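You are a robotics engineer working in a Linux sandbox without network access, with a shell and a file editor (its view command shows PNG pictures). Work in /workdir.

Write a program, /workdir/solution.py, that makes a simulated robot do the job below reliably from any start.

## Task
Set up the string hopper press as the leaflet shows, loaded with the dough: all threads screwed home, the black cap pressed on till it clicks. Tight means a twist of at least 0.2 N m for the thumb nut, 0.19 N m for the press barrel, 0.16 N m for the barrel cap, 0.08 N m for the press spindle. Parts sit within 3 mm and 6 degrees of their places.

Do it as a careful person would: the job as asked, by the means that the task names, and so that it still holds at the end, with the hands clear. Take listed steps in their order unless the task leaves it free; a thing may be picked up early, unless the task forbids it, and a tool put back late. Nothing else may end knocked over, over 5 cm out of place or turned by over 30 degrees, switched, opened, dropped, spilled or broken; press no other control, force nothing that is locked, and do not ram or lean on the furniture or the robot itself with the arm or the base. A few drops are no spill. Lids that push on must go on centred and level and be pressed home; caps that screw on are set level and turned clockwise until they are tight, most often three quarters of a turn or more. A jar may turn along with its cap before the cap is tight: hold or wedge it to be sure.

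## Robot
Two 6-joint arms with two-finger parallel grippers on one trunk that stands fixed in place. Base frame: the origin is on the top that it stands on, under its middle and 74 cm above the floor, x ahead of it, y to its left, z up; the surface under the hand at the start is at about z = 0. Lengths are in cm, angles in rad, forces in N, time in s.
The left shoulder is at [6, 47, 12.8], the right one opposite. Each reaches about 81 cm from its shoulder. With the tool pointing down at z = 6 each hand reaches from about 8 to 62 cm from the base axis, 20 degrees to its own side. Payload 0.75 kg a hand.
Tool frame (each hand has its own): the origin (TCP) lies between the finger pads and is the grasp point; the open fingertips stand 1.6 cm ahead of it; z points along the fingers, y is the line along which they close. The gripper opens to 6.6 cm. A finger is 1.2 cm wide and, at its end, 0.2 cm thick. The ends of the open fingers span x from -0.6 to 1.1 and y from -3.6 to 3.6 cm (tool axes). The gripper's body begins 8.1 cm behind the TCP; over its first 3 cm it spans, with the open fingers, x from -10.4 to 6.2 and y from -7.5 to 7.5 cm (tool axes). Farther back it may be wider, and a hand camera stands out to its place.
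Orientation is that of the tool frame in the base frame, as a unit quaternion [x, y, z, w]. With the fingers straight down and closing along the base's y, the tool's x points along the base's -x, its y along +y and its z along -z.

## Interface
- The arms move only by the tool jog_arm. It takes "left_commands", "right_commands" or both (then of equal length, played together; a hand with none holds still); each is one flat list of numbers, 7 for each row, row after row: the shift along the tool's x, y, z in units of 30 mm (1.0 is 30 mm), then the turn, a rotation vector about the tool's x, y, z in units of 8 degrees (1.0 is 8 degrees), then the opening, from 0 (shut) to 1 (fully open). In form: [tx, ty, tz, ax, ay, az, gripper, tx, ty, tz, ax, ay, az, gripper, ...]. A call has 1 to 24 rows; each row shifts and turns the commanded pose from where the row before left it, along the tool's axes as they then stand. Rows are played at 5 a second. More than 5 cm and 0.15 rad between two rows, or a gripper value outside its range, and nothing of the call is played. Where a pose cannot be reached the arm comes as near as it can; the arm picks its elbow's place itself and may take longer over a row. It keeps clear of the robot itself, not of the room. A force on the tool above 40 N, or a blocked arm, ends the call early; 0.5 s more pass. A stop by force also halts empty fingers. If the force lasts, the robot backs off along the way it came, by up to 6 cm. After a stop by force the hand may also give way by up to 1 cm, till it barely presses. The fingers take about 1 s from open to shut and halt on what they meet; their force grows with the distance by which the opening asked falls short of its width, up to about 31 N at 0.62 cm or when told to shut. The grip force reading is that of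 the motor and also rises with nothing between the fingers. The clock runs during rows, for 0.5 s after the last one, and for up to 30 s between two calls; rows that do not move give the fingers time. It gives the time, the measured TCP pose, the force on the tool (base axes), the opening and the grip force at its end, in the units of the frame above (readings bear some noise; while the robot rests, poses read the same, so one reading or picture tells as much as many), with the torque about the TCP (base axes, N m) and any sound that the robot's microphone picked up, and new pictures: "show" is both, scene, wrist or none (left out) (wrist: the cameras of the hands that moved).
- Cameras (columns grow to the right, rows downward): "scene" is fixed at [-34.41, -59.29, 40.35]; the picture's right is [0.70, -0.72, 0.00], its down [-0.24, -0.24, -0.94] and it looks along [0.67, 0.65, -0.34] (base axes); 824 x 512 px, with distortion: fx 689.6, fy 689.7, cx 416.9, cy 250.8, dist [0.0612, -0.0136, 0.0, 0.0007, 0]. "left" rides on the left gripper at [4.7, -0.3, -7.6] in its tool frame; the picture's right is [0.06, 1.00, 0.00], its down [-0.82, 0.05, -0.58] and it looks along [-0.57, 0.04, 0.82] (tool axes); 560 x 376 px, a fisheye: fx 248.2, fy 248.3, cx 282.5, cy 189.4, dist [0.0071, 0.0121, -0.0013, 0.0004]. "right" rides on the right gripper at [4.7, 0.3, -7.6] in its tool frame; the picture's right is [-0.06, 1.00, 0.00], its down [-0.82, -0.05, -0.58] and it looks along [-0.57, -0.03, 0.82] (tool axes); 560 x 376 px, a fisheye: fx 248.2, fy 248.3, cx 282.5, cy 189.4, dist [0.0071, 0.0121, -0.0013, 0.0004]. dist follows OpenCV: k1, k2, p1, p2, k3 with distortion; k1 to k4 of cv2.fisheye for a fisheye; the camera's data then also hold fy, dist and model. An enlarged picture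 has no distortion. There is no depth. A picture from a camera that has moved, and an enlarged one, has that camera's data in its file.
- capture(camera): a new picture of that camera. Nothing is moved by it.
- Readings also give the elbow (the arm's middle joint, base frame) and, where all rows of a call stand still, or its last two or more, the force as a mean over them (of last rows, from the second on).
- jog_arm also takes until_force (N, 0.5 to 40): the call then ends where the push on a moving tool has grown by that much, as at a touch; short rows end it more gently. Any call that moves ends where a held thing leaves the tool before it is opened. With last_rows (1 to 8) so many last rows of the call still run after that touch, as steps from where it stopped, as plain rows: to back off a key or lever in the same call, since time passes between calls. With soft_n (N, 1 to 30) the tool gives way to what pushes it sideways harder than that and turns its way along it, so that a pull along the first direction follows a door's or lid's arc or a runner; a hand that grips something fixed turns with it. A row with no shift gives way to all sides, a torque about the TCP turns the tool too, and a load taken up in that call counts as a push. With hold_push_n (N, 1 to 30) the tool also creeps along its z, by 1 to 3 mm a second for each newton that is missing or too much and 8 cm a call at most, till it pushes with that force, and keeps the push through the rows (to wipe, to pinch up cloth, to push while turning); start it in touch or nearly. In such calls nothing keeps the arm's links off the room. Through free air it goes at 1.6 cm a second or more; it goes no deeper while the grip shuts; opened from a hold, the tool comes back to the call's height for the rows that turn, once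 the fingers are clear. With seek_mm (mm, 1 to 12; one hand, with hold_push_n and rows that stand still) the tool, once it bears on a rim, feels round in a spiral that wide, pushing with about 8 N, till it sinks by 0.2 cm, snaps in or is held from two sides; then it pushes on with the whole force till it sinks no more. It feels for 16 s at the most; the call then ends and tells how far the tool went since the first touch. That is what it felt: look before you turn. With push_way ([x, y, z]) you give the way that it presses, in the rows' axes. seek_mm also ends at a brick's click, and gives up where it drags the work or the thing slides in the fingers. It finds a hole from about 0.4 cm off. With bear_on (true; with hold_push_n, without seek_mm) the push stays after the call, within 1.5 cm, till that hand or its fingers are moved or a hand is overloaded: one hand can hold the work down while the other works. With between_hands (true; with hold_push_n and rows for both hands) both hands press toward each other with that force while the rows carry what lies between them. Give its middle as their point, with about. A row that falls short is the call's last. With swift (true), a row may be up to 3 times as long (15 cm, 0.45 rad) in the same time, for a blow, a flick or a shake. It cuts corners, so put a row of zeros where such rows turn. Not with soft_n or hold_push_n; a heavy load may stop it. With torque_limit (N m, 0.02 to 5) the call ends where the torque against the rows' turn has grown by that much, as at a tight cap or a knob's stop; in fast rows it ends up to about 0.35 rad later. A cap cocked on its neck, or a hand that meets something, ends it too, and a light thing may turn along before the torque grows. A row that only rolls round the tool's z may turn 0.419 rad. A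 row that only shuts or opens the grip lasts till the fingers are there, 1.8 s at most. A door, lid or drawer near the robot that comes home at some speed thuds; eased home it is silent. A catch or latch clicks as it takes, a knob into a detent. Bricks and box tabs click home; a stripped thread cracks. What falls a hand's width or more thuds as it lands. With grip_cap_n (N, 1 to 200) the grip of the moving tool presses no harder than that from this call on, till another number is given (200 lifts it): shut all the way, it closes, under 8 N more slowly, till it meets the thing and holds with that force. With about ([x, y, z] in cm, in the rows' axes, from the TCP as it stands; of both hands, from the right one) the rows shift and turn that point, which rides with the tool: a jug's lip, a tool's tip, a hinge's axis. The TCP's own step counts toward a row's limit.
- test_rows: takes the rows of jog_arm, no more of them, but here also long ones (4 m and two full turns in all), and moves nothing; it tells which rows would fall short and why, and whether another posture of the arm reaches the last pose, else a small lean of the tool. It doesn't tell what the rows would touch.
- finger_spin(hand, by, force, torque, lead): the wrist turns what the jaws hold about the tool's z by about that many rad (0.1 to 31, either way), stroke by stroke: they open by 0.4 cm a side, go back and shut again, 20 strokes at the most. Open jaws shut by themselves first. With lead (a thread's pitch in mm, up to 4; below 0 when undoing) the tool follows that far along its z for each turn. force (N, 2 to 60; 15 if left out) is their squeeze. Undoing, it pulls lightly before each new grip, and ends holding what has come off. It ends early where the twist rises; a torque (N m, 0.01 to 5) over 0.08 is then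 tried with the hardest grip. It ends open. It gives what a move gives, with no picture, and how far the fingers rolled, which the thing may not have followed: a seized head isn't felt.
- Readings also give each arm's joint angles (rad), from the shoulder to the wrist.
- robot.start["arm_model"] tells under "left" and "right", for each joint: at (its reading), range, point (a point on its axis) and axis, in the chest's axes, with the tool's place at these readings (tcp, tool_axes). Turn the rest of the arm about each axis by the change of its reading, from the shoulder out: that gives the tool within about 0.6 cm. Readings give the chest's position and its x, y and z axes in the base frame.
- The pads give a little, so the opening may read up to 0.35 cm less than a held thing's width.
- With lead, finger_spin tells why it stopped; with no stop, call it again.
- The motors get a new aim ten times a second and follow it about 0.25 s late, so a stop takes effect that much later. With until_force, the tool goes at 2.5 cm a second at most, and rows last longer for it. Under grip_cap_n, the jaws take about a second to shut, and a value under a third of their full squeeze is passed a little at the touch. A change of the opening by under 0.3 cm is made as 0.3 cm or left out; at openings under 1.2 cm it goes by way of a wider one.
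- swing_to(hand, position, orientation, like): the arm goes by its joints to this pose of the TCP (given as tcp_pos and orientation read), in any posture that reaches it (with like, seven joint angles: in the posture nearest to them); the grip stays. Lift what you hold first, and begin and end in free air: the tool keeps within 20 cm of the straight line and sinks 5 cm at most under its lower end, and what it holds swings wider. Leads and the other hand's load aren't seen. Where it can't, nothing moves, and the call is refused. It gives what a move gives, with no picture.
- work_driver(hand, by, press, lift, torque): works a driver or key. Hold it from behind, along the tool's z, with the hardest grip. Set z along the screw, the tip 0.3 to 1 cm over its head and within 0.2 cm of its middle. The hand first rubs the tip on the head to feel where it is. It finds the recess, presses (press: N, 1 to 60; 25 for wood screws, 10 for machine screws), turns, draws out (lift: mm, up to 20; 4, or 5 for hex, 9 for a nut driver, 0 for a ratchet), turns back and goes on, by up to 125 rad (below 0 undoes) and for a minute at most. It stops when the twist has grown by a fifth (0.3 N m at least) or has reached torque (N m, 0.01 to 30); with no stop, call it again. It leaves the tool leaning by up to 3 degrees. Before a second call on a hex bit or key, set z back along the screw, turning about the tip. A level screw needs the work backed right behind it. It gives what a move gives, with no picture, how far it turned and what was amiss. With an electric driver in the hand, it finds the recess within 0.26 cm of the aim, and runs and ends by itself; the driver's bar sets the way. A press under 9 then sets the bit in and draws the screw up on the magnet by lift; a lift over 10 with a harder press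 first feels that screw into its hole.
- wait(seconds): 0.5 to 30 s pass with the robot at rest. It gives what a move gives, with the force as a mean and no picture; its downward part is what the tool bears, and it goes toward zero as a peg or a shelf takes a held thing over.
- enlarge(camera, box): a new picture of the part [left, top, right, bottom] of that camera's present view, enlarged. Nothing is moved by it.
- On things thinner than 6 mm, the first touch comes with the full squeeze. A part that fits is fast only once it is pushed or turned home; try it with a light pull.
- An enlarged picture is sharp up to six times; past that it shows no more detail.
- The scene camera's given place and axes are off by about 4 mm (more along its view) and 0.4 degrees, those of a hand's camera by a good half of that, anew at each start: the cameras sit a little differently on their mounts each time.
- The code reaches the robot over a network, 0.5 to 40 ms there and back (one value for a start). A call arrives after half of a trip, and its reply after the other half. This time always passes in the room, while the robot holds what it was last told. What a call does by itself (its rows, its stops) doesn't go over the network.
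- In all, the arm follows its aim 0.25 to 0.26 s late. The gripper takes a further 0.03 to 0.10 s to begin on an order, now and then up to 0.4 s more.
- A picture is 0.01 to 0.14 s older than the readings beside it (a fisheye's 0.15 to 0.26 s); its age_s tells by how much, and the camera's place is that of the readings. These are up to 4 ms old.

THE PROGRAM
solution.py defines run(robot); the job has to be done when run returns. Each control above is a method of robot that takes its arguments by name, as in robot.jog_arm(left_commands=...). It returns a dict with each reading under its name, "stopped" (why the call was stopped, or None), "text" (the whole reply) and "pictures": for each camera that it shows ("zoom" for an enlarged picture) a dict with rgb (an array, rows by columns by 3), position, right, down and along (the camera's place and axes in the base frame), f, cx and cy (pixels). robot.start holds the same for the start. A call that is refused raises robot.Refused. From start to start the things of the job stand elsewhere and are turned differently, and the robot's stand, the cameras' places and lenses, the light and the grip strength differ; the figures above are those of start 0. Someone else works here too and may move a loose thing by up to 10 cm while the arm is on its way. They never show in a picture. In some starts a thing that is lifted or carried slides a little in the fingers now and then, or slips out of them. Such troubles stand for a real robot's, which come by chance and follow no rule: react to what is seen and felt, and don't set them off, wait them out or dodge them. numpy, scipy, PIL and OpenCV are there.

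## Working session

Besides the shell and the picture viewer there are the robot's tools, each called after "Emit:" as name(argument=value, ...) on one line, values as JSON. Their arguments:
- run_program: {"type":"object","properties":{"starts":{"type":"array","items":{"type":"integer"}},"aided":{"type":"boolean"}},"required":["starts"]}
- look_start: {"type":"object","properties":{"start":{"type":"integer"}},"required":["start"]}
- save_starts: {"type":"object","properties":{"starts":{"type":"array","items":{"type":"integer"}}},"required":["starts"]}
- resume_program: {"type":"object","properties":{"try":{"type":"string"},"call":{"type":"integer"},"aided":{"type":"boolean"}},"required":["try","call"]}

Start 0 reads:
time_s: 0.0
left_tcp_pos: [28.52, 5.66, 26.9]
left_orientation: [0.0, 1.0, 0.006, -0.003]
left_ft_force: [-0.6, 0.9, -0.6]
left_torque: [-0.01, -0.03, -0.02]
left_finger_gap: 6.6
left_finger_force: 0.1
left_joint angles: [1.072, 0.483, 0.0, 0.74, 0.0, 1.934, 1.072]
left_elbow: [15.2, 30.09, 36.6]
right_tcp_pos: [34.12, -24.26, 22.15]
right_orientation: [-0.001, 1.0, -0.003, -0.003]
right_ft_force: [0.3, 0.3, 0.5]
right_torque: [0.0, 0.04, 0.0]
right_finger_gap: 6.6
right_finger_force: 0.1
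right_joint angles: [0.682, 0.012, 0.0, 1.578, -0.002, 1.559, 0.679]
right_elbow: [10.9, -43.0, 42.69]
chest position: [-0.01, -0.01, 12.79]
chest axes: [[1.0, 0.0004, 0.0], [-0.0004, 1.0, 0.0], [0.0, 0.0, 1.0]]
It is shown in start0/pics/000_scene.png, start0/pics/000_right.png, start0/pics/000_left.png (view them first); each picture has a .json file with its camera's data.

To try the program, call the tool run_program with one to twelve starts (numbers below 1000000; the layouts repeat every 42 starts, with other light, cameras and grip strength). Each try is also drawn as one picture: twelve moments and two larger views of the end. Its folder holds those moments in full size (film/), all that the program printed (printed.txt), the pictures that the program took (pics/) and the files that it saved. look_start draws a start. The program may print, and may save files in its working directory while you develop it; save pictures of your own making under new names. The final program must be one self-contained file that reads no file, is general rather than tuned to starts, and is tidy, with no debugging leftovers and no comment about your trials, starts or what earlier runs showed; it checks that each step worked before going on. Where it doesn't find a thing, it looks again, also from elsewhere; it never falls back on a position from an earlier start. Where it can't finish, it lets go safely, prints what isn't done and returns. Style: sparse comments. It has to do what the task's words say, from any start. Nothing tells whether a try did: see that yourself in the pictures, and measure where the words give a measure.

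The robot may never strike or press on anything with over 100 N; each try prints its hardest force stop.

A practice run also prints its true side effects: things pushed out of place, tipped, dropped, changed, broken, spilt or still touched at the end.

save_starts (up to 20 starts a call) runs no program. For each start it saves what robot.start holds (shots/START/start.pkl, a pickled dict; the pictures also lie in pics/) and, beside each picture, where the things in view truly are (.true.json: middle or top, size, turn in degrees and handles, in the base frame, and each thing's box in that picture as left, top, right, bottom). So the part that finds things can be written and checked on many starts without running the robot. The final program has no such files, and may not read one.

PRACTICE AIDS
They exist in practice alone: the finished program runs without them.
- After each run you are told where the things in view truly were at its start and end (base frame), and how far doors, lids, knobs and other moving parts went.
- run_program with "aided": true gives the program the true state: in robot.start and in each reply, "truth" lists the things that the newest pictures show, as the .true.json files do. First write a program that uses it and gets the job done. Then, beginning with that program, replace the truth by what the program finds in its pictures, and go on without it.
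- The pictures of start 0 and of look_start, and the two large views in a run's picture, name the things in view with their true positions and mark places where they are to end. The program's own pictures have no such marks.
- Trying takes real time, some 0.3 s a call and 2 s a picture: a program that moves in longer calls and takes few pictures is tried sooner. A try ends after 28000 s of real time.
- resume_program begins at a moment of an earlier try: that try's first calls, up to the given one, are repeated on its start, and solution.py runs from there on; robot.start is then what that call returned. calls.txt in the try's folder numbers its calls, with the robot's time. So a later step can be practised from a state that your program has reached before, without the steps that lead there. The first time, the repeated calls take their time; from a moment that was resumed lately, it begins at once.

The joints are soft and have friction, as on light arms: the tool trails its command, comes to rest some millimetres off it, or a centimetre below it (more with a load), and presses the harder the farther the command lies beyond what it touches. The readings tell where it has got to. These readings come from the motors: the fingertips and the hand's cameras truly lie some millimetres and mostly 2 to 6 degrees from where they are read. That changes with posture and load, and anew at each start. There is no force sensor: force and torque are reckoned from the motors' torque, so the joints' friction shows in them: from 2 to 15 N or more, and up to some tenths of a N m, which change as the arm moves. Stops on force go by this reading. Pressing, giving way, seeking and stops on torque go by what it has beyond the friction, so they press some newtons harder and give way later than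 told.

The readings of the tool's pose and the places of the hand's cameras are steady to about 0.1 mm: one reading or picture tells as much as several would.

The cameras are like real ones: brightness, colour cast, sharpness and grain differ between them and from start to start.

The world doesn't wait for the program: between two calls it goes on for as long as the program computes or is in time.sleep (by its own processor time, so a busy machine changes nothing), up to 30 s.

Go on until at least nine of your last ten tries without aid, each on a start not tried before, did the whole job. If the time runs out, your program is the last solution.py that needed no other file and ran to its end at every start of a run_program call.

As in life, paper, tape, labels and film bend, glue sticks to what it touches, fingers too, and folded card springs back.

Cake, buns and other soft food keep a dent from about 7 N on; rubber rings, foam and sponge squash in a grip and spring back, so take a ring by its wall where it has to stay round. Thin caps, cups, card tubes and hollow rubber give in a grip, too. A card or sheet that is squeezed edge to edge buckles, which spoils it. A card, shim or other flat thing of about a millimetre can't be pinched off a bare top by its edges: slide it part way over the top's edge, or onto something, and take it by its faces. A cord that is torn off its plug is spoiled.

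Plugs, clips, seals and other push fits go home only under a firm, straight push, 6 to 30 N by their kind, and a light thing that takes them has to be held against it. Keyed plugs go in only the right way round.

```bash
cd /workdir; ls -laR . | head -50; cat start0/pics/*.json; nproc; free -g; python3 -V
```

```text
.:
total 16
drwxr-xr-x  4 agent agent 4096 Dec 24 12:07 .
drwxr-xr-x 22 root  root  4096 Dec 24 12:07 ..
drwxr-xr-x  2 agent agent 4096 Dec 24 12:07 pics
drwxr-xr-x  3 agent agent 4096 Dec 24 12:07 start0

./pics:
total 8
drwxr-xr-x 2 agent agent 4096 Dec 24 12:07 .
drwxr-xr-x 4 agent agent 4096 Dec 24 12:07 ..

./start0:
total 12
drwxr-xr-x 3 agent agent 4096 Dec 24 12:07 .
drwxr-xr-x 4 agent agent 4096 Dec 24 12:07 ..
drwxr-xr-x 2 agent agent 4096 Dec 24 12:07 pics

./start0/pics:
total 1284
drwxr-xr-x 2 agent agent   4096 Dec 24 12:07 .
drwxr-xr-x 3 agent agent   4096 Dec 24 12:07 ..
-rw-r--r-- 1 agent agent    267 Jan  1  1970 000_left.json
-rw-r--r-- 1 agent agent 291416 Jan  1  1970 000_left.png
-rw-r--r-- 1 agent agent    274 Jan  1  1970 000_right.json
-rw-r--r-- 1 agent agent 321665 Jan  1  1970 000_right.png
-rw-r--r-- 1 agent agent    271 Jan  1  1970 000_scene.json
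-rw-r--r-- 1 agent agent 672016 Jan  1  1970 000_scene.png
{"position": [23.9, 5.31, 34.42], "right": [-0.06, 0.9981, 0.0114], "down": [0.8197, 0.0427, 0.5713], "along": [0.5698, 0.0437, -0.8207], "f": 248.2, "cx": 282.5, "cy": 189.4, "fy": 248.3, "dist": [0.0071, 0.0121, -0.0013, 0.0004], "model": "fisheye", "age_s": 0.209}{"position": [29.38, -23.89, 29.81], "right": [0.0583, 0.9983, -0.0088], "down": [0.8187, -0.0427, 0.5726], "along": [0.5713, -0.0406, -0.8197], "f": 248.2, "cx": 282.5, "cy": 189.4, "fy": 248.3, "dist": [0.0071, 0.0121, -0.0013, 0.0004], "model": "fisheye", "age_s": 0.203}{"position": [-34.41, -59.29, 40.35], "right": [0.6963, -0.7178, 0.0], "down": [-0.245, -0.2377, -0.9399], "along": [0.6747, 0.6544, -0.3414], "f": 689.6, "cx": 416.9, "cy": 250.8, "fy": 689.7, "dist": [0.0612, -0.0136, 0.0, 0.0007, 0], "model": "radial", "age_s": 0.086}2
               total        used        free      shared  buff/cache   available
Mem:               3           0           3           0           0           3
Swap:              0           0           0
Python 3.13.15
```

View /workdir/start0/pics/000_scene.png

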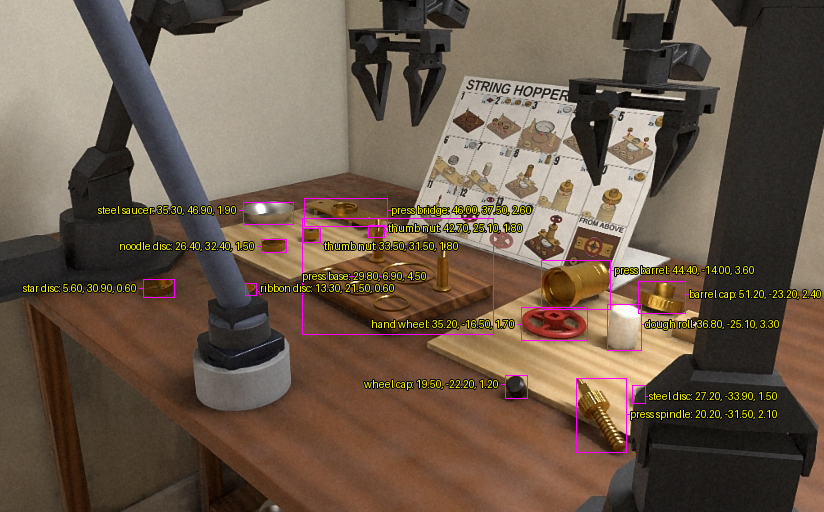

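View /workdir/start0/pics/000_right.png

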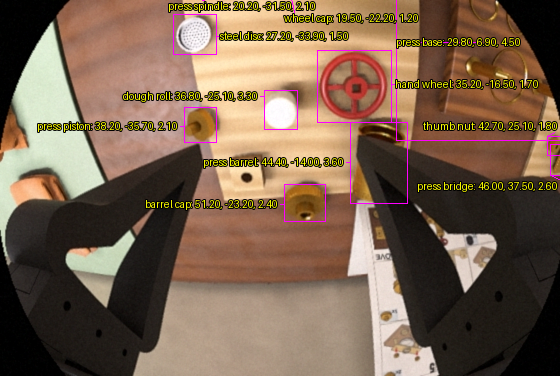

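View /workdir/start0/pics/000_left.png

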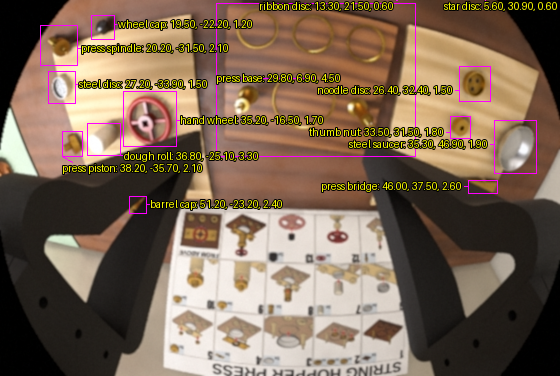

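```bash
cd /workdir; cat > solution.py <<'EOF'
from PIL import Image
def run(robot):
    print({k:(v if k not in('pictures',) else list(v.keys())) for k,v in robot.start.items()})
    print([m for m in dir(robot) if not m.startswith('_')])
    boxes=[[410,70,680,280],[440,70,560,170],[540,80,680,190],[410,140,540,240],[500,150,640,270],[290,190,510,340],[500,240,700,380],[130,180,400,320]]
    for i,b in enumerate(boxes):
        r=robot.enlarge(camera='scene',box=b)
        print(r['text'])
        print({k:(v if k!='rgb' else v.shape) for k,v in r['pictures']['zoom'].items()})
    for b in [[160,200,420,376],[160,200,290,300],[280,200,420,300],[160,270,290,376],[280,270,420,376]]:
        r=robot.enlarge(camera='left',box=b)
        print({k:(v if k!='rgb' else v.shape) for k,v in r['pictures']['zoom'].items()})
EOF
```

```text
(no output)
```

Emit:
run_program(starts=[0], aided=true)

```text
start 0: the program ran to its end; ended at 0 s after 13 calls; force stops 0; side effects: none; picture: runs/001_start0/film.png
truly, at the start (base frame, cm): press base middle [29.8, 6.9, 4.5], turned -94.0 degrees; steel saucer middle [35.3, 46.9, 1.9], turned -170.0 degrees; press bridge middle [46.0, 37.5, 2.6], turned -90.0 degrees; steel disc middle [27.2, -33.9, 1.5], turned 85.0 degrees; star disc middle [5.6, 30.9, 0.6], turned 0.0 degrees; ribbon disc middle [13.3, 21.5, 0.6], turned 101.0 degrees; noodle disc middle [26.4, 32.4, 1.5], turned -112.0 degrees; dough roll middle [36.8, -25.1, 3.3], turned 2.0 degrees; press piston middle [38.2, -35.7, 2.1], turned 51.0 degrees; hand wheel middle [35.2, -16.5, 1.7], turned -90.0 degrees; thumb nut middle [33.5, 31.5, 1.8], turned 90.0 degrees; thumb nut middle [42.7, 25.1, 1.8], turned -3.0 degrees; press barrel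 middle [44.4, -14.0, 3.6], turned 49.0 degrees; barrel cap middle [51.2, -23.2, 2.4], turned 133.0 degrees; press spindle middle [20.2, -31.5, 2.1], turned -166.0 degrees; wheel cap middle [19.5, -22.2, 1.2], turned -180.0 degrees
truly, at the end (base frame, cm): press base middle [29.8, 6.9, 4.5], turned -94.0 degrees; steel saucer middle [35.3, 46.9, 1.9], turned -170.0 degrees; press bridge middle [46.0, 37.5, 2.6], turned -90.0 degrees; steel disc middle [27.2, -33.9, 1.5], turned 85.0 degrees; star disc middle [5.6, 30.9, 0.6], turned 0.0 degrees; ribbon disc middle [13.3, 21.5, 0.6], turned 101.0 degrees; noodle disc middle [26.4, 32.4, 1.5], turned -112.0 degrees; dough roll middle [36.8, -25.1, 3.3], turned 2.0 degrees; press piston middle [38.2, -35.7, 2.1], turned 51.0 degrees; hand wheel middle [35.2, -16.5, 1.7], turned -90.0 degrees; thumb nut middle [33.5, 31.5, 1.8], turned 90.0 degrees; thumb nut middle [42.7, 25.1, 1.8], turned -3.0 degrees; press barrel middle [44.4, -14.0, 3.6], turned 49.0 degrees; barrel cap middle [51.2, -23.2, 2.4], turned 133.0 degrees; press spindle middle [20.2, -31.5, 2.1], turned -166.0 degrees; wheel cap middle [19.5, -22.2, 1.2], turned -180.0 degrees
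.0, 'age_s': 0.114, 'rgb': (511, 824, 3)}
4.27 times; it has an f, cx and cy of its own
{'position': array([-34.41, -59.29,  40.35]), 'right': array([ 0.6963, -0.7178,  0.    ]), 'down': array([-0.245 , -0.2377, -0.9399]), 'along': array([ 0.6747,  0.6544, -0.3414]), 'f': 2942.8, 'cx': -237.6, 'cy': 429.1, 'age_s': 0.087, 'rgb': (511, 824, 3)}
3.41 times; it has an f, cx and cy of its own
{'position': array([-34.41, -59.29,  40.35]), 'right': array([ 0.6963, -0.7178,  0.    ]), 'down': array([-0.245 , -0.2377, -0.9399]), 'along': array([ 0.6747,  0.6544, -0.3414]), 'f': 2351.6, 'cx': 469.3, 'cy': 207.2, 'age_s': 0.127, 'rgb': (511, 824, 3)}
3.66 times; it has an f, cx and cy of its own
{'position': array([-34.41, -59.29,  40.35]), 'right': array([ 0.6963, -0.7178,  0.    ]), 'down': array([-0.245 , -0.2377, -0.9399]), 'along': array([ 0.6747,  0.6544, -0.3414]), 'f': 2524.8, 'cx': -252.5, 'cy': 39.3, 'age_s': 0.091, 'rgb': (511, 824, 3)}
3.08 times; it has an f, cx and cy of its own
{'position': array([-34.41, -59.29,  40.35]), 'right': array([ 0.6963, -0.7178,  0.    ]), 'down': array([-0.245 , -0.2377, -0.9399]), 'along': array([ 0.6747,  0.6544, -0.3414]), 'f': 2125.1, 'cx': 876.0, 'cy': 257.8, 'age_s': 0.121, 'rgb': (511, 824, 3)}
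{'position': array([23.92,  5.28, 34.38]), 'right': array([-0.0595,  0.9981,  0.0104]), 'down': array([0.8194, 0.043 , 0.5716]), 'along': array([ 0.5702,  0.0426, -0.8205]), 'f': 384.9, 'cx': 259.5, 'cy': 68.0, 'age_s': 0.207, 'rgb': (560, 560, 3)}
{'position': array([23.92,  5.27, 34.37]), 'right': array([-0.0596,  0.9981,  0.0103]), 'down': array([0.8194, 0.0431, 0.5717]), 'along': array([ 0.5702,  0.0426, -0.8204]), 'f': 918.5, 'cx': 530.3, 'cy': 20.7, 'age_s': 0.194, 'rgb': (560, 560, 3)}
{'position': array([23.92,  5.27, 34.37]), 'right': array([-0.0596,  0.9981,  0.0102]), 'down': array([0.8194, 0.0431, 0.5717]), 'along': array([ 0.5702,  0.0425, -0.8204]), 'f': 829.0, 'cx': 8.7, 'cy': 40.5, 'age_s': 0.214, 'rgb': (560, 560, 3)}
{'position': array([23.9 ,  5.26, 34.38]), 'right': array([-0.0599,  0.9981,  0.0102]), 'down': array([0.8194, 0.0432, 0.5716]), 'along': array([ 0.5702,  0.0425, -0.8204]), 'f': 786.8, 'cx': 530.5, 'cy': -256.4, 'age_s': 0.211, 'rgb': (560, 560, 3)}
{'position': array([23.9 ,  5.26, 34.38]), 'right': array([-0.0599,  0.9981,  0.0102]), 'down': array([0.8193, 0.0433, 0.5716]), 'along': array([ 0.5702,  0.0425, -0.8204]), 'f': 706.7, 'cx': 8.5, 'cy': -212.7, 'age_s': 0.198, 'rgb': (560, 560, 3)}
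```

Emit:
save_starts(starts=[0,1,2,3,4,5,6,7,8,9,10,11,12,13,14,15,16,17,18,19])

```text
shots/0: start.pkl, pics/000_scene.true.json, pics/000_right.true.json, pics/000_left.true.json
shots/1: start.pkl, pics/000_scene.true.json, pics/000_right.true.json, pics/000_left.true.json
shots/2: start.pkl, pics/000_scene.true.json, pics/000_right.true.json, pics/000_left.true.json
shots/3: start.pkl, pics/000_scene.true.json, pics/000_right.true.json, pics/000_left.true.json
shots/4: start.pkl, pics/000_scene.true.json, pics/000_right.true.json, pics/000_left.true.json
shots/5: start.pkl, pics/000_scene.true.json, pics/000_right.true.json, pics/000_left.true.json
shots/6: start.pkl, pics/000_scene.true.json, pics/000_right.true.json, pics/000_left.true.json
shots/7: start.pkl, pics/000_scene.true.json, pics/000_right.true.json, pics/000_left.true.json
shots/8: start.pkl, pics/000_scene.true.json, pics/000_right.true.json, pics/000_left.true.json
shots/9: start.pkl, pics/000_scene.true.json, pics/000_right.true.json, pics/000_left.true.json
shots/10: start.pkl, pics/000_scene.true.json, pics/000_right.true.json, pics/000_left.true.json
shots/11: start.pkl, pics/000_scene.true.json, pics/000_right.true.json, pics/000_left.true.json
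shots/12: start.pkl, pics/000_scene.true.json, pics/000_right.true.json, pics/000_left.true.json
shots/13: start.pkl, pics/000_scene.true.json, pics/000_right.true.json, pics/000_left.true.json
shots/14: start.pkl, pics/000_scene.true.json, pics/000_right.true.json, pics/000_left.true.json
shots/15: start.pkl, pics/000_scene.true.json, pics/000_right.true.json, pics/000_left.true.json
shots/16: start.pkl, pics/000_scene.true.json, pics/000_right.true.json, pics/000_left.true.json
shots/17: start.pkl, pics/000_scene.true.json, pics/000_right.true.json, pics/000_left.true.json
shots/18: start.pkl, pics/000_scene.true.json, pics/000_right.true.json, pics/000_left.true.json
shots/19: start.pkl, pics/000_scene.true.json, pics/000_right.true.json, pics/000_left.true.json
```

```bash
cd /workdir; ls -R runs/001_start0; head -c 7000 runs/001_start0/printed.txt; echo; cat shots/0/pics/000_scene.true.json; cat runs/001_start0/calls.txt
```

```text
runs/001_start0:
calls.txt
film
film.png
pics
printed.txt
solution.py

runs/001_start0/film:
00_0s.png
01_0s.png
02_0s.png
03_0s.png
04_0s.png
05_0s.png
06_0s.png
07_0s.png
08_0s.png
09_0s.png
10_0s.png
11_0s.png

runs/001_start0/pics:
000_left.json
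000_left.png
000_right.json
000_right.png
000_scene.json
000_scene.png
001_zoom.json
001_zoom.png
002_zoom.json
002_zoom.png
003_zoom.json
003_zoom.png
004_zoom.json
004_zoom.png
005_zoom.json
005_zoom.png
006_zoom.json
006_zoom.png
007_zoom.json
007_zoom.png
008_zoom.json
008_zoom.png
009_zoom.json
009_zoom.png
010_zoom.json
010_zoom.png
011_zoom.json
011_zoom.png
012_zoom.json
012_zoom.png
013_zoom.json
013_zoom.png
{'stopped': None, 'text': 'time_s: 0.0\nleft_tcp_pos: [28.52, 5.66, 26.9]\nleft_orientation: [0.0, 1.0, 0.006, -0.003]\nleft_ft_force: [-0.6, 0.9, -0.6]\nleft_torque: [-0.01, -0.03, -0.02]\nleft_finger_gap: 6.6\nleft_finger_force: 0.1\nleft_joint angles: [1.072, 0.483, 0.0, 0.74, 0.0, 1.934, 1.072]\nleft_elbow: [15.2, 30.09, 36.6]\nright_tcp_pos: [34.12, -24.26, 22.15]\nright_orientation: [-0.001, 1.0, -0.003, -0.003]\nright_ft_force: [0.3, 0.3, 0.5]\nright_torque: [0.0, 0.04, 0.0]\nright_finger_gap: 6.6\nright_finger_force: 0.1\nright_joint angles: [0.682, 0.012, 0.0, 1.578, -0.002, 1.559, 0.679]\nright_elbow: [10.9, -43.0, 42.69]\nchest position: [-0.01, -0.01, 12.79]\nchest axes: [[1.0, 0.0004, 0.0], [-0.0004, 1.0, 0.0], [0.0, 0.0, 1.0]]', 'time_s': 0.0, 'left_tcp_pos': [28.52, 5.66, 26.9], 'left_orientation': [0.0, 1.0, 0.006, -0.003], 'left_ft_force': [-0.6, 0.9, -0.6], 'left_torque': [-0.01, -0.03, -0.02], 'left_finger_gap': 6.6, 'left_finger_force': 0.1, 'left_joint angles': [1.072, 0.483, 0.0, 0.74, 0.0, 1.934, 1.072], 'left_elbow': [15.2, 30.09, 36.6], 'right_tcp_pos': [34.12, -24.26, 22.15], 'right_orientation': [-0.001, 1.0, -0.003, -0.003], 'right_ft_force': [0.3, 0.3, 0.5], 'right_torque': [0.0, 0.04, 0.0], 'right_finger_gap': 6.6, 'right_finger_force': 0.1, 'right_joint angles': [0.682, 0.012, 0.0, 1.578, -0.002, 1.559, 0.679], 'right_elbow':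 [10.9, -43.0, 42.69], 'chest position': [-0.01, -0.01, 12.79], 'chest axes': [[1.0, 0.0004, 0.0], [-0.0004, 1.0, 0.0], [0.0, 0.0, 1.0]], 'truth': [{'name': 'press base', 'centre': [29.8, 6.9, 4.5], 'size': [21.0, 18.8, 9.0], 'yaw': -94.0, 'tilt': 0, 'foot_top_z': [0.0, 9.0]}, {'name': 'steel saucer', 'centre': [35.3, 46.9, 1.9], 'size': [9.2, 9.2, 2.0], 'yaw': -170.0, 'tilt': 0, 'foot_top_z': [0.9, 2.9]}, {'name': 'press bridge', 'centre': [46.0, 37.5, 2.6], 'size': [17.6, 5.6, 1.4], 'yaw': -90.0, 'tilt': 0, 'foot_top_z': [1.9, 3.3]}, {'name': 'steel disc', 'centre': [27.2, -33.9, 1.5], 'size': [4.0, 4.0, 1.1], 'yaw': 85.0, 'tilt': 0, 'foot_top_z': [0.9, 2.0]}, {'name': 'star disc', 'centre': [5.6, 30.9, 0.6], 'size': [4.0, 4.0, 1.1], 'yaw': 0.0, 'tilt': 0, 'foot_top_z': [0.0, 1.1]}, {'name': 'ribbon disc', 'centre': [13.3, 21.5, 0.6], 'size': [4.0, 4.0, 1.1], 'yaw': 101.0, 'tilt': 0, 'foot_top_z': [0.0, 1.1]}, {'name': 'noodle disc', 'centre': [26.4, 32.4, 1.5], 'size': [4.0, 4.0, 1.1], 'yaw': -112.0, 'tilt': 0, 'foot_top_z': [0.9, 2.0]}, {'name': 'dough roll', 'centre': [36.8, -25.1, 3.3], 'size': [3.4, 3.4, 4.8], 'yaw': 2.0, 'tilt': 0, 'foot_top_z': [0.9, 5.7]}, {'name': 'press piston', 'centre': [38.2, -35.7, 2.1], 'size': [4.0, 4.0, 2.8], 'yaw': 51.0, 'tilt': 29, 'foot_top_z': [-0.5, 4.7]}, {'name': 'hand wheel', 'centre': [35.2, -16.5, 1.7], 'size': [8.2, 8.2, 1.6], 'yaw': -90.0, 'tilt': 0, 'foot_top_z': [0.9, 2.5]}, {'name': 'thumb nut', 'centre': [33.5, 31.5, 1.8], 'size': [2.8, 2.8, 1.8], 'yaw': 90.0, 'tilt': 0, 'foot_top_z': [0.9, 2.7]}, {'name': 'thumb nut', 'centre': [42.7, 25.1, 1.8], 'size': [2.8, 2.8, 1.8], 'yaw': -3.0, 'tilt': 0, 'foot_top_z': [0.9, 2.7]}, {'name': 'press barrel', 'centre': [44.4, -14.0, 3.6], 'size': [5.7, 5.7, 8.5], 'yaw': 49.0, 'tilt':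 94, 'foot_top_z': [0.2, 6.9]}, {'name': 'barrel cap', 'centre': [51.2, -23.2, 2.4], 'size': [5.7, 5.7, 3.3], 'yaw': 133.0, 'tilt': 17, 'foot_top_z': [-0.3, 5.2]}, {'name': 'press spindle', 'centre': [20.2, -31.5, 2.1], 'size': [2.8, 2.8, 8.3], 'yaw': -166.0, 'tilt': 68, 'foot_top_z': [-1.2, 5.3]}, {'name': 'wheel cap', 'centre': [19.5, -22.2, 1.2], 'size': [2.0, 2.0, 1.6], 'yaw': -180.0, 'tilt': 33, 'foot_top_z': [0.0, 2.4]}], 'pictures': ['scene', 'right', 'left'], 'arm_model': {'left': {'at': [1.07233, 0.48276, 0.0, 0.7395, 0.00035, 1.93382, 1.07181], 'range': [[-3.05433, 3.05433], [-1.81514, 1.22173], [0.0, 0.0], [0.03491, 3.10669], [-3.05433, 3.05433], [-1.8326, 2.19911], [-3.05433, 3.05433]], 'point': [[6.0, 47.0, -4.8], [6.0, 47.0, 0.0], [6.0, 47.0, 0.0], [15.18, 30.14, 23.81], [24.17, 13.63, 30.64], [28.66, 5.37, 34.06], [28.59, 5.51, 23.59]], 'axis': [[0.0, 0.0, -1.0], [0.8783, 0.4782, 0.0], [0.0, 0.0, 0.0], [0.8783, 0.4782, 0.0], [-0.4494, 0.8254, -0.3416], [0.8783, 0.4781, -0.0003], [0.0071, -0.0125, 0.9999]], 'slides': [False, False, False, False, False, False, False], 'tcp': [28.53, 5.62, 14.09], 'tool_axes': [[-1.0, -0.0004, 0.0063], [-0.0003, 0.9999, 0.0125], [-0.0063, 0.0125, -0.9999]]}, 'right': {'at': [0.68155, 0.01222, 0.0, 1.57865, -0.00209, 1.55945, 0.67911], 'range': [[-3.05433, 3.05433], [-1.81514, 1.22173], [0.0, 0.0], [0.03491, 3.10669], [-3.05433, 3.05433], [-1.8326, 2.19911], [-3.05433, 3.05433]], 'point': [[6.0, -47.0, -4.8], [6.0, -47.0, 0.0], [6.0, -47.0, 0.0], [10.91, -43.02, 29.93], [26.44, -30.42, 29.53], [34.2, -24.12, 29.33], [34.14, -24.2, 18.85]], 'axis': [[0.0, 0.0, 1.0], [-0.63, 0.7766, 0.0], [0.0, 0.0, 0.0], [-0.63, 0.7766, 0.0], [0.7764, 0.6299, -0.02], [-0.63, 0.7766, -0.0021], [-0.0054, -0.007, -1.0]], 'slides': [False, False, False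, False, False, False, False], 'tcp': [34.1, -24.26, 9.35], 'tool_axes': [[-1.0, -0.0016, 0.0046], [-0.0017, 1.0, -0.007], [-0.0046, -0.007, -1.0]]}}}
['Refused', 'start']
2.44 times; it has an f, cx and cy of its own
{'position': array([-34.41, -59.29,  40.35]), 'right': array([ 0.6963, -0.7178,  0.    ]), 'down': array([-0.245 , -0.2377, -0.9399]), 'along': array([ 0.6747,  0.6544, -0.3414]), 'f': 1684.2, 'cx': 102.1, 'cy': 439.6, 'age_s': 0.08, 'rgb': (511, 824, 3)}
5.13 times; it has an f, cx and cy of its own
{'position': array([-34.41, -59.29,  40.35]), 'right': array([ 0.6963, -0.7178,  0.    ]), 'down': array([-0.245 , -0.2377, -0.9399]), 'along': array([ 0.6747,  0.6544, -0.3414]), 'f': 3541.0, 'cx': -13.3, 'cy': 924.3, 'age_s': 0.12, 'rgb': (511, 824, 3)}
4.66 times; it has an f, cx and cy of its own
{'position': array([-34.41, -59.29,  40.35]), 'right': array([ 0.6963, -0.7178,  0.    ]), 'down': array([-0.245 , -0.2377, -0.9399]), 'along': array([ 0.6747,  0.6544, -0.3414]), 'f': 3214.2, 'cx': -480.4, 'cy': 791.5, 'age_s': 0.084, 'rgb': (511, 824, 3)}
5.12 times; it has an f, cx and cy of its own
{'position': array([-34.41, -59.29,  40.35]), 'right': array([ 0.6963, -0.7178,  0.    ]), 'down': array([-0.245 , -0.2377, -0.9399]), 'along': array([ 0.6747,  0.6544, -0.3414]), 'f': 3529.4, 'cx': 115.3, 'cy': 566.0, 'age_s': 0.114, 'rgb': (511, 824, 3)}
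4.27 times; it has an f, cx and cy of its own
{'position': array([-34.41, -59.29,  40.35]), 'right': array([ 0.6963, -0.7178,  0.    ]), 'down': array([-0.245 , -0.2377, -0.9399]), 'along': array([ 0.6747,  0.6544, -0.3414]), 'f': 2942.8, 'cx': -237.6, 'cy': 429.1, 'age_s': 0.087, 'rgb': (511, 824, 3)}
3.41 times; it has an f, cx and cy of its own
{'position': array([-34.41, -59.29,  40.35]), 'right': array([ 0.6963, -0.7178,  0.    ]), 'down': array([-0.245 , -0.2377, -0.9399]), 'along': array([ 0.6747,  0.6544, -0.3414]), 'f': 2351.6, 'cx': 469.3, 'cy': 207.2, 'age_s': 0.127, 'rgb': (511, 824, 3)}
3.66 times; it has an f, 
{"time_s": 0.0, "things": [{"name": "press base", "centre": [29.8, 6.9, 4.5], "size": [21.0, 18.8, 9.0], "yaw": -94.0, "tilt": 0, "foot_top_z": [0.0, 9.0], "box": [302, 218, 493, 334]}, {"name": "steel saucer", "centre": [35.3, 46.9, 1.9], "size": [9.2, 9.2, 2.0], "yaw": -170.0, "tilt": 0, "foot_top_z": [0.9, 2.9], "box": [243, 202, 293, 224]}, {"name": "press bridge", "centre": [46.0, 37.5, 2.6], "size": [17.6, 5.6, 1.4], "yaw": -90.0, "tilt": 0, "foot_top_z": [1.9, 3.3], "box": [304, 198, 387, 226]}, {"name": "steel disc", "centre": [27.2, -33.9, 1.5], "size": [4.0, 4.0, 1.1], "yaw": 85.0, "tilt": 0, "foot_top_z": [0.9, 2.0], "box": [632, 385, 645, 403]}, {"name": "star disc", "centre": [5.6, 30.9, 0.6], "size": [4.0, 4.0, 1.1], "yaw": 0.0, "tilt": 0, "foot_top_z": [0.0, 1.1], "box": [143, 279, 174, 297]}, {"name": "ribbon disc", "centre": [13.3, 21.5, 0.6], "size": [4.0, 4.0, 1.1], "yaw": 101.0, "tilt": 0, "foot_top_z": [0.0, 1.1], "box": [245, 283, 256, 295]}, {"name": "noodle disc", "centre": [26.4, 32.4, 1.5], "size": [4.0, 4.0, 1.1], "yaw": -112.0, "tilt": 0, "foot_top_z": [0.9, 2.0], "box": [261, 239, 286, 252]}, {"name": "dough roll", "centre":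 [36.8, -25.1, 3.3], "size": [3.4, 3.4, 4.8], "yaw": 2.0, "tilt": 0, "foot_top_z": [0.9, 5.7], "box": [607, 304, 641, 350]}, {"name": "press piston", "centre": [38.2, -35.7, 2.1], "size": [4.0, 4.0, 2.8], "yaw": 51.0, "tilt": 29, "foot_top_z": [-0.5, 4.7]}, {"name": "hand wheel", "centre": [35.2, -16.5, 1.7], "size": [8.2, 8.2, 1.6], "yaw": -90.0, "tilt": 0, "foot_top_z": [0.9, 2.5], "box": [521, 307, 587, 340]}, {"name": "thumb nut", "centre": [33.5, 31.5, 1.8], "size": [2.8, 2.8, 1.8], "yaw": 90.0, "tilt": 0, "foot_top_z": [0.9, 2.7], "box": [303, 228, 320, 242]}, {"name": "thumb nut", "centre": [42.7, 25.1, 1.8], "size": [2.8, 2.8, 1.8], "yaw": -3.0, "tilt": 0, "foot_top_z": [0.9, 2.7], "box": [368, 225, 384, 237]}, {"name": "press barrel", "centre": [44.4, -14.0, 3.6], "size": [5.7, 5.7, 8.5], "yaw": 49.0, "tilt": 94, "foot_top_z": [0.2, 6.9], "box": [541, 260, 610, 309]}, {"name": "barrel cap", "centre": [51.2, -23.2, 2.4], "size": [5.7, 5.7, 3.3], "yaw": 133.0, "tilt": 17, "foot_top_z": [-0.3, 5.2], "box": [638, 281, 685, 313]}, {"name": "press spindle", "centre": [20.2, -31.5, 2.1], "size": [2.8, 2.8, 8.3], "yaw": -166.0, "tilt": 68, "foot_top_z": [-1.2, 5.3], "box": [576, 378, 626, 452]}, {"name": "wheel cap", "centre": [19.5, -22.2, 1.2], "size": [2.0, 2.0, 1.6], "yaw": -180.0, "tilt": 33, "foot_top_z": [0.0, 2.4], "box": [505, 375, 527, 398]}]}1 0.1 s enlarge
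2 0.1 s enlarge
3 0.1 s enlarge
4 0.2 s enlarge
5 0.2 s enlarge
6 0.2 s enlarge
7 0.3 s enlarge
8 0.3 s enlarge
9 0.3 s enlarge
10 0.3 s enlarge
11 0.4 s enlarge
12 0.4 s enlarge
13 0.4 s enlarge
```

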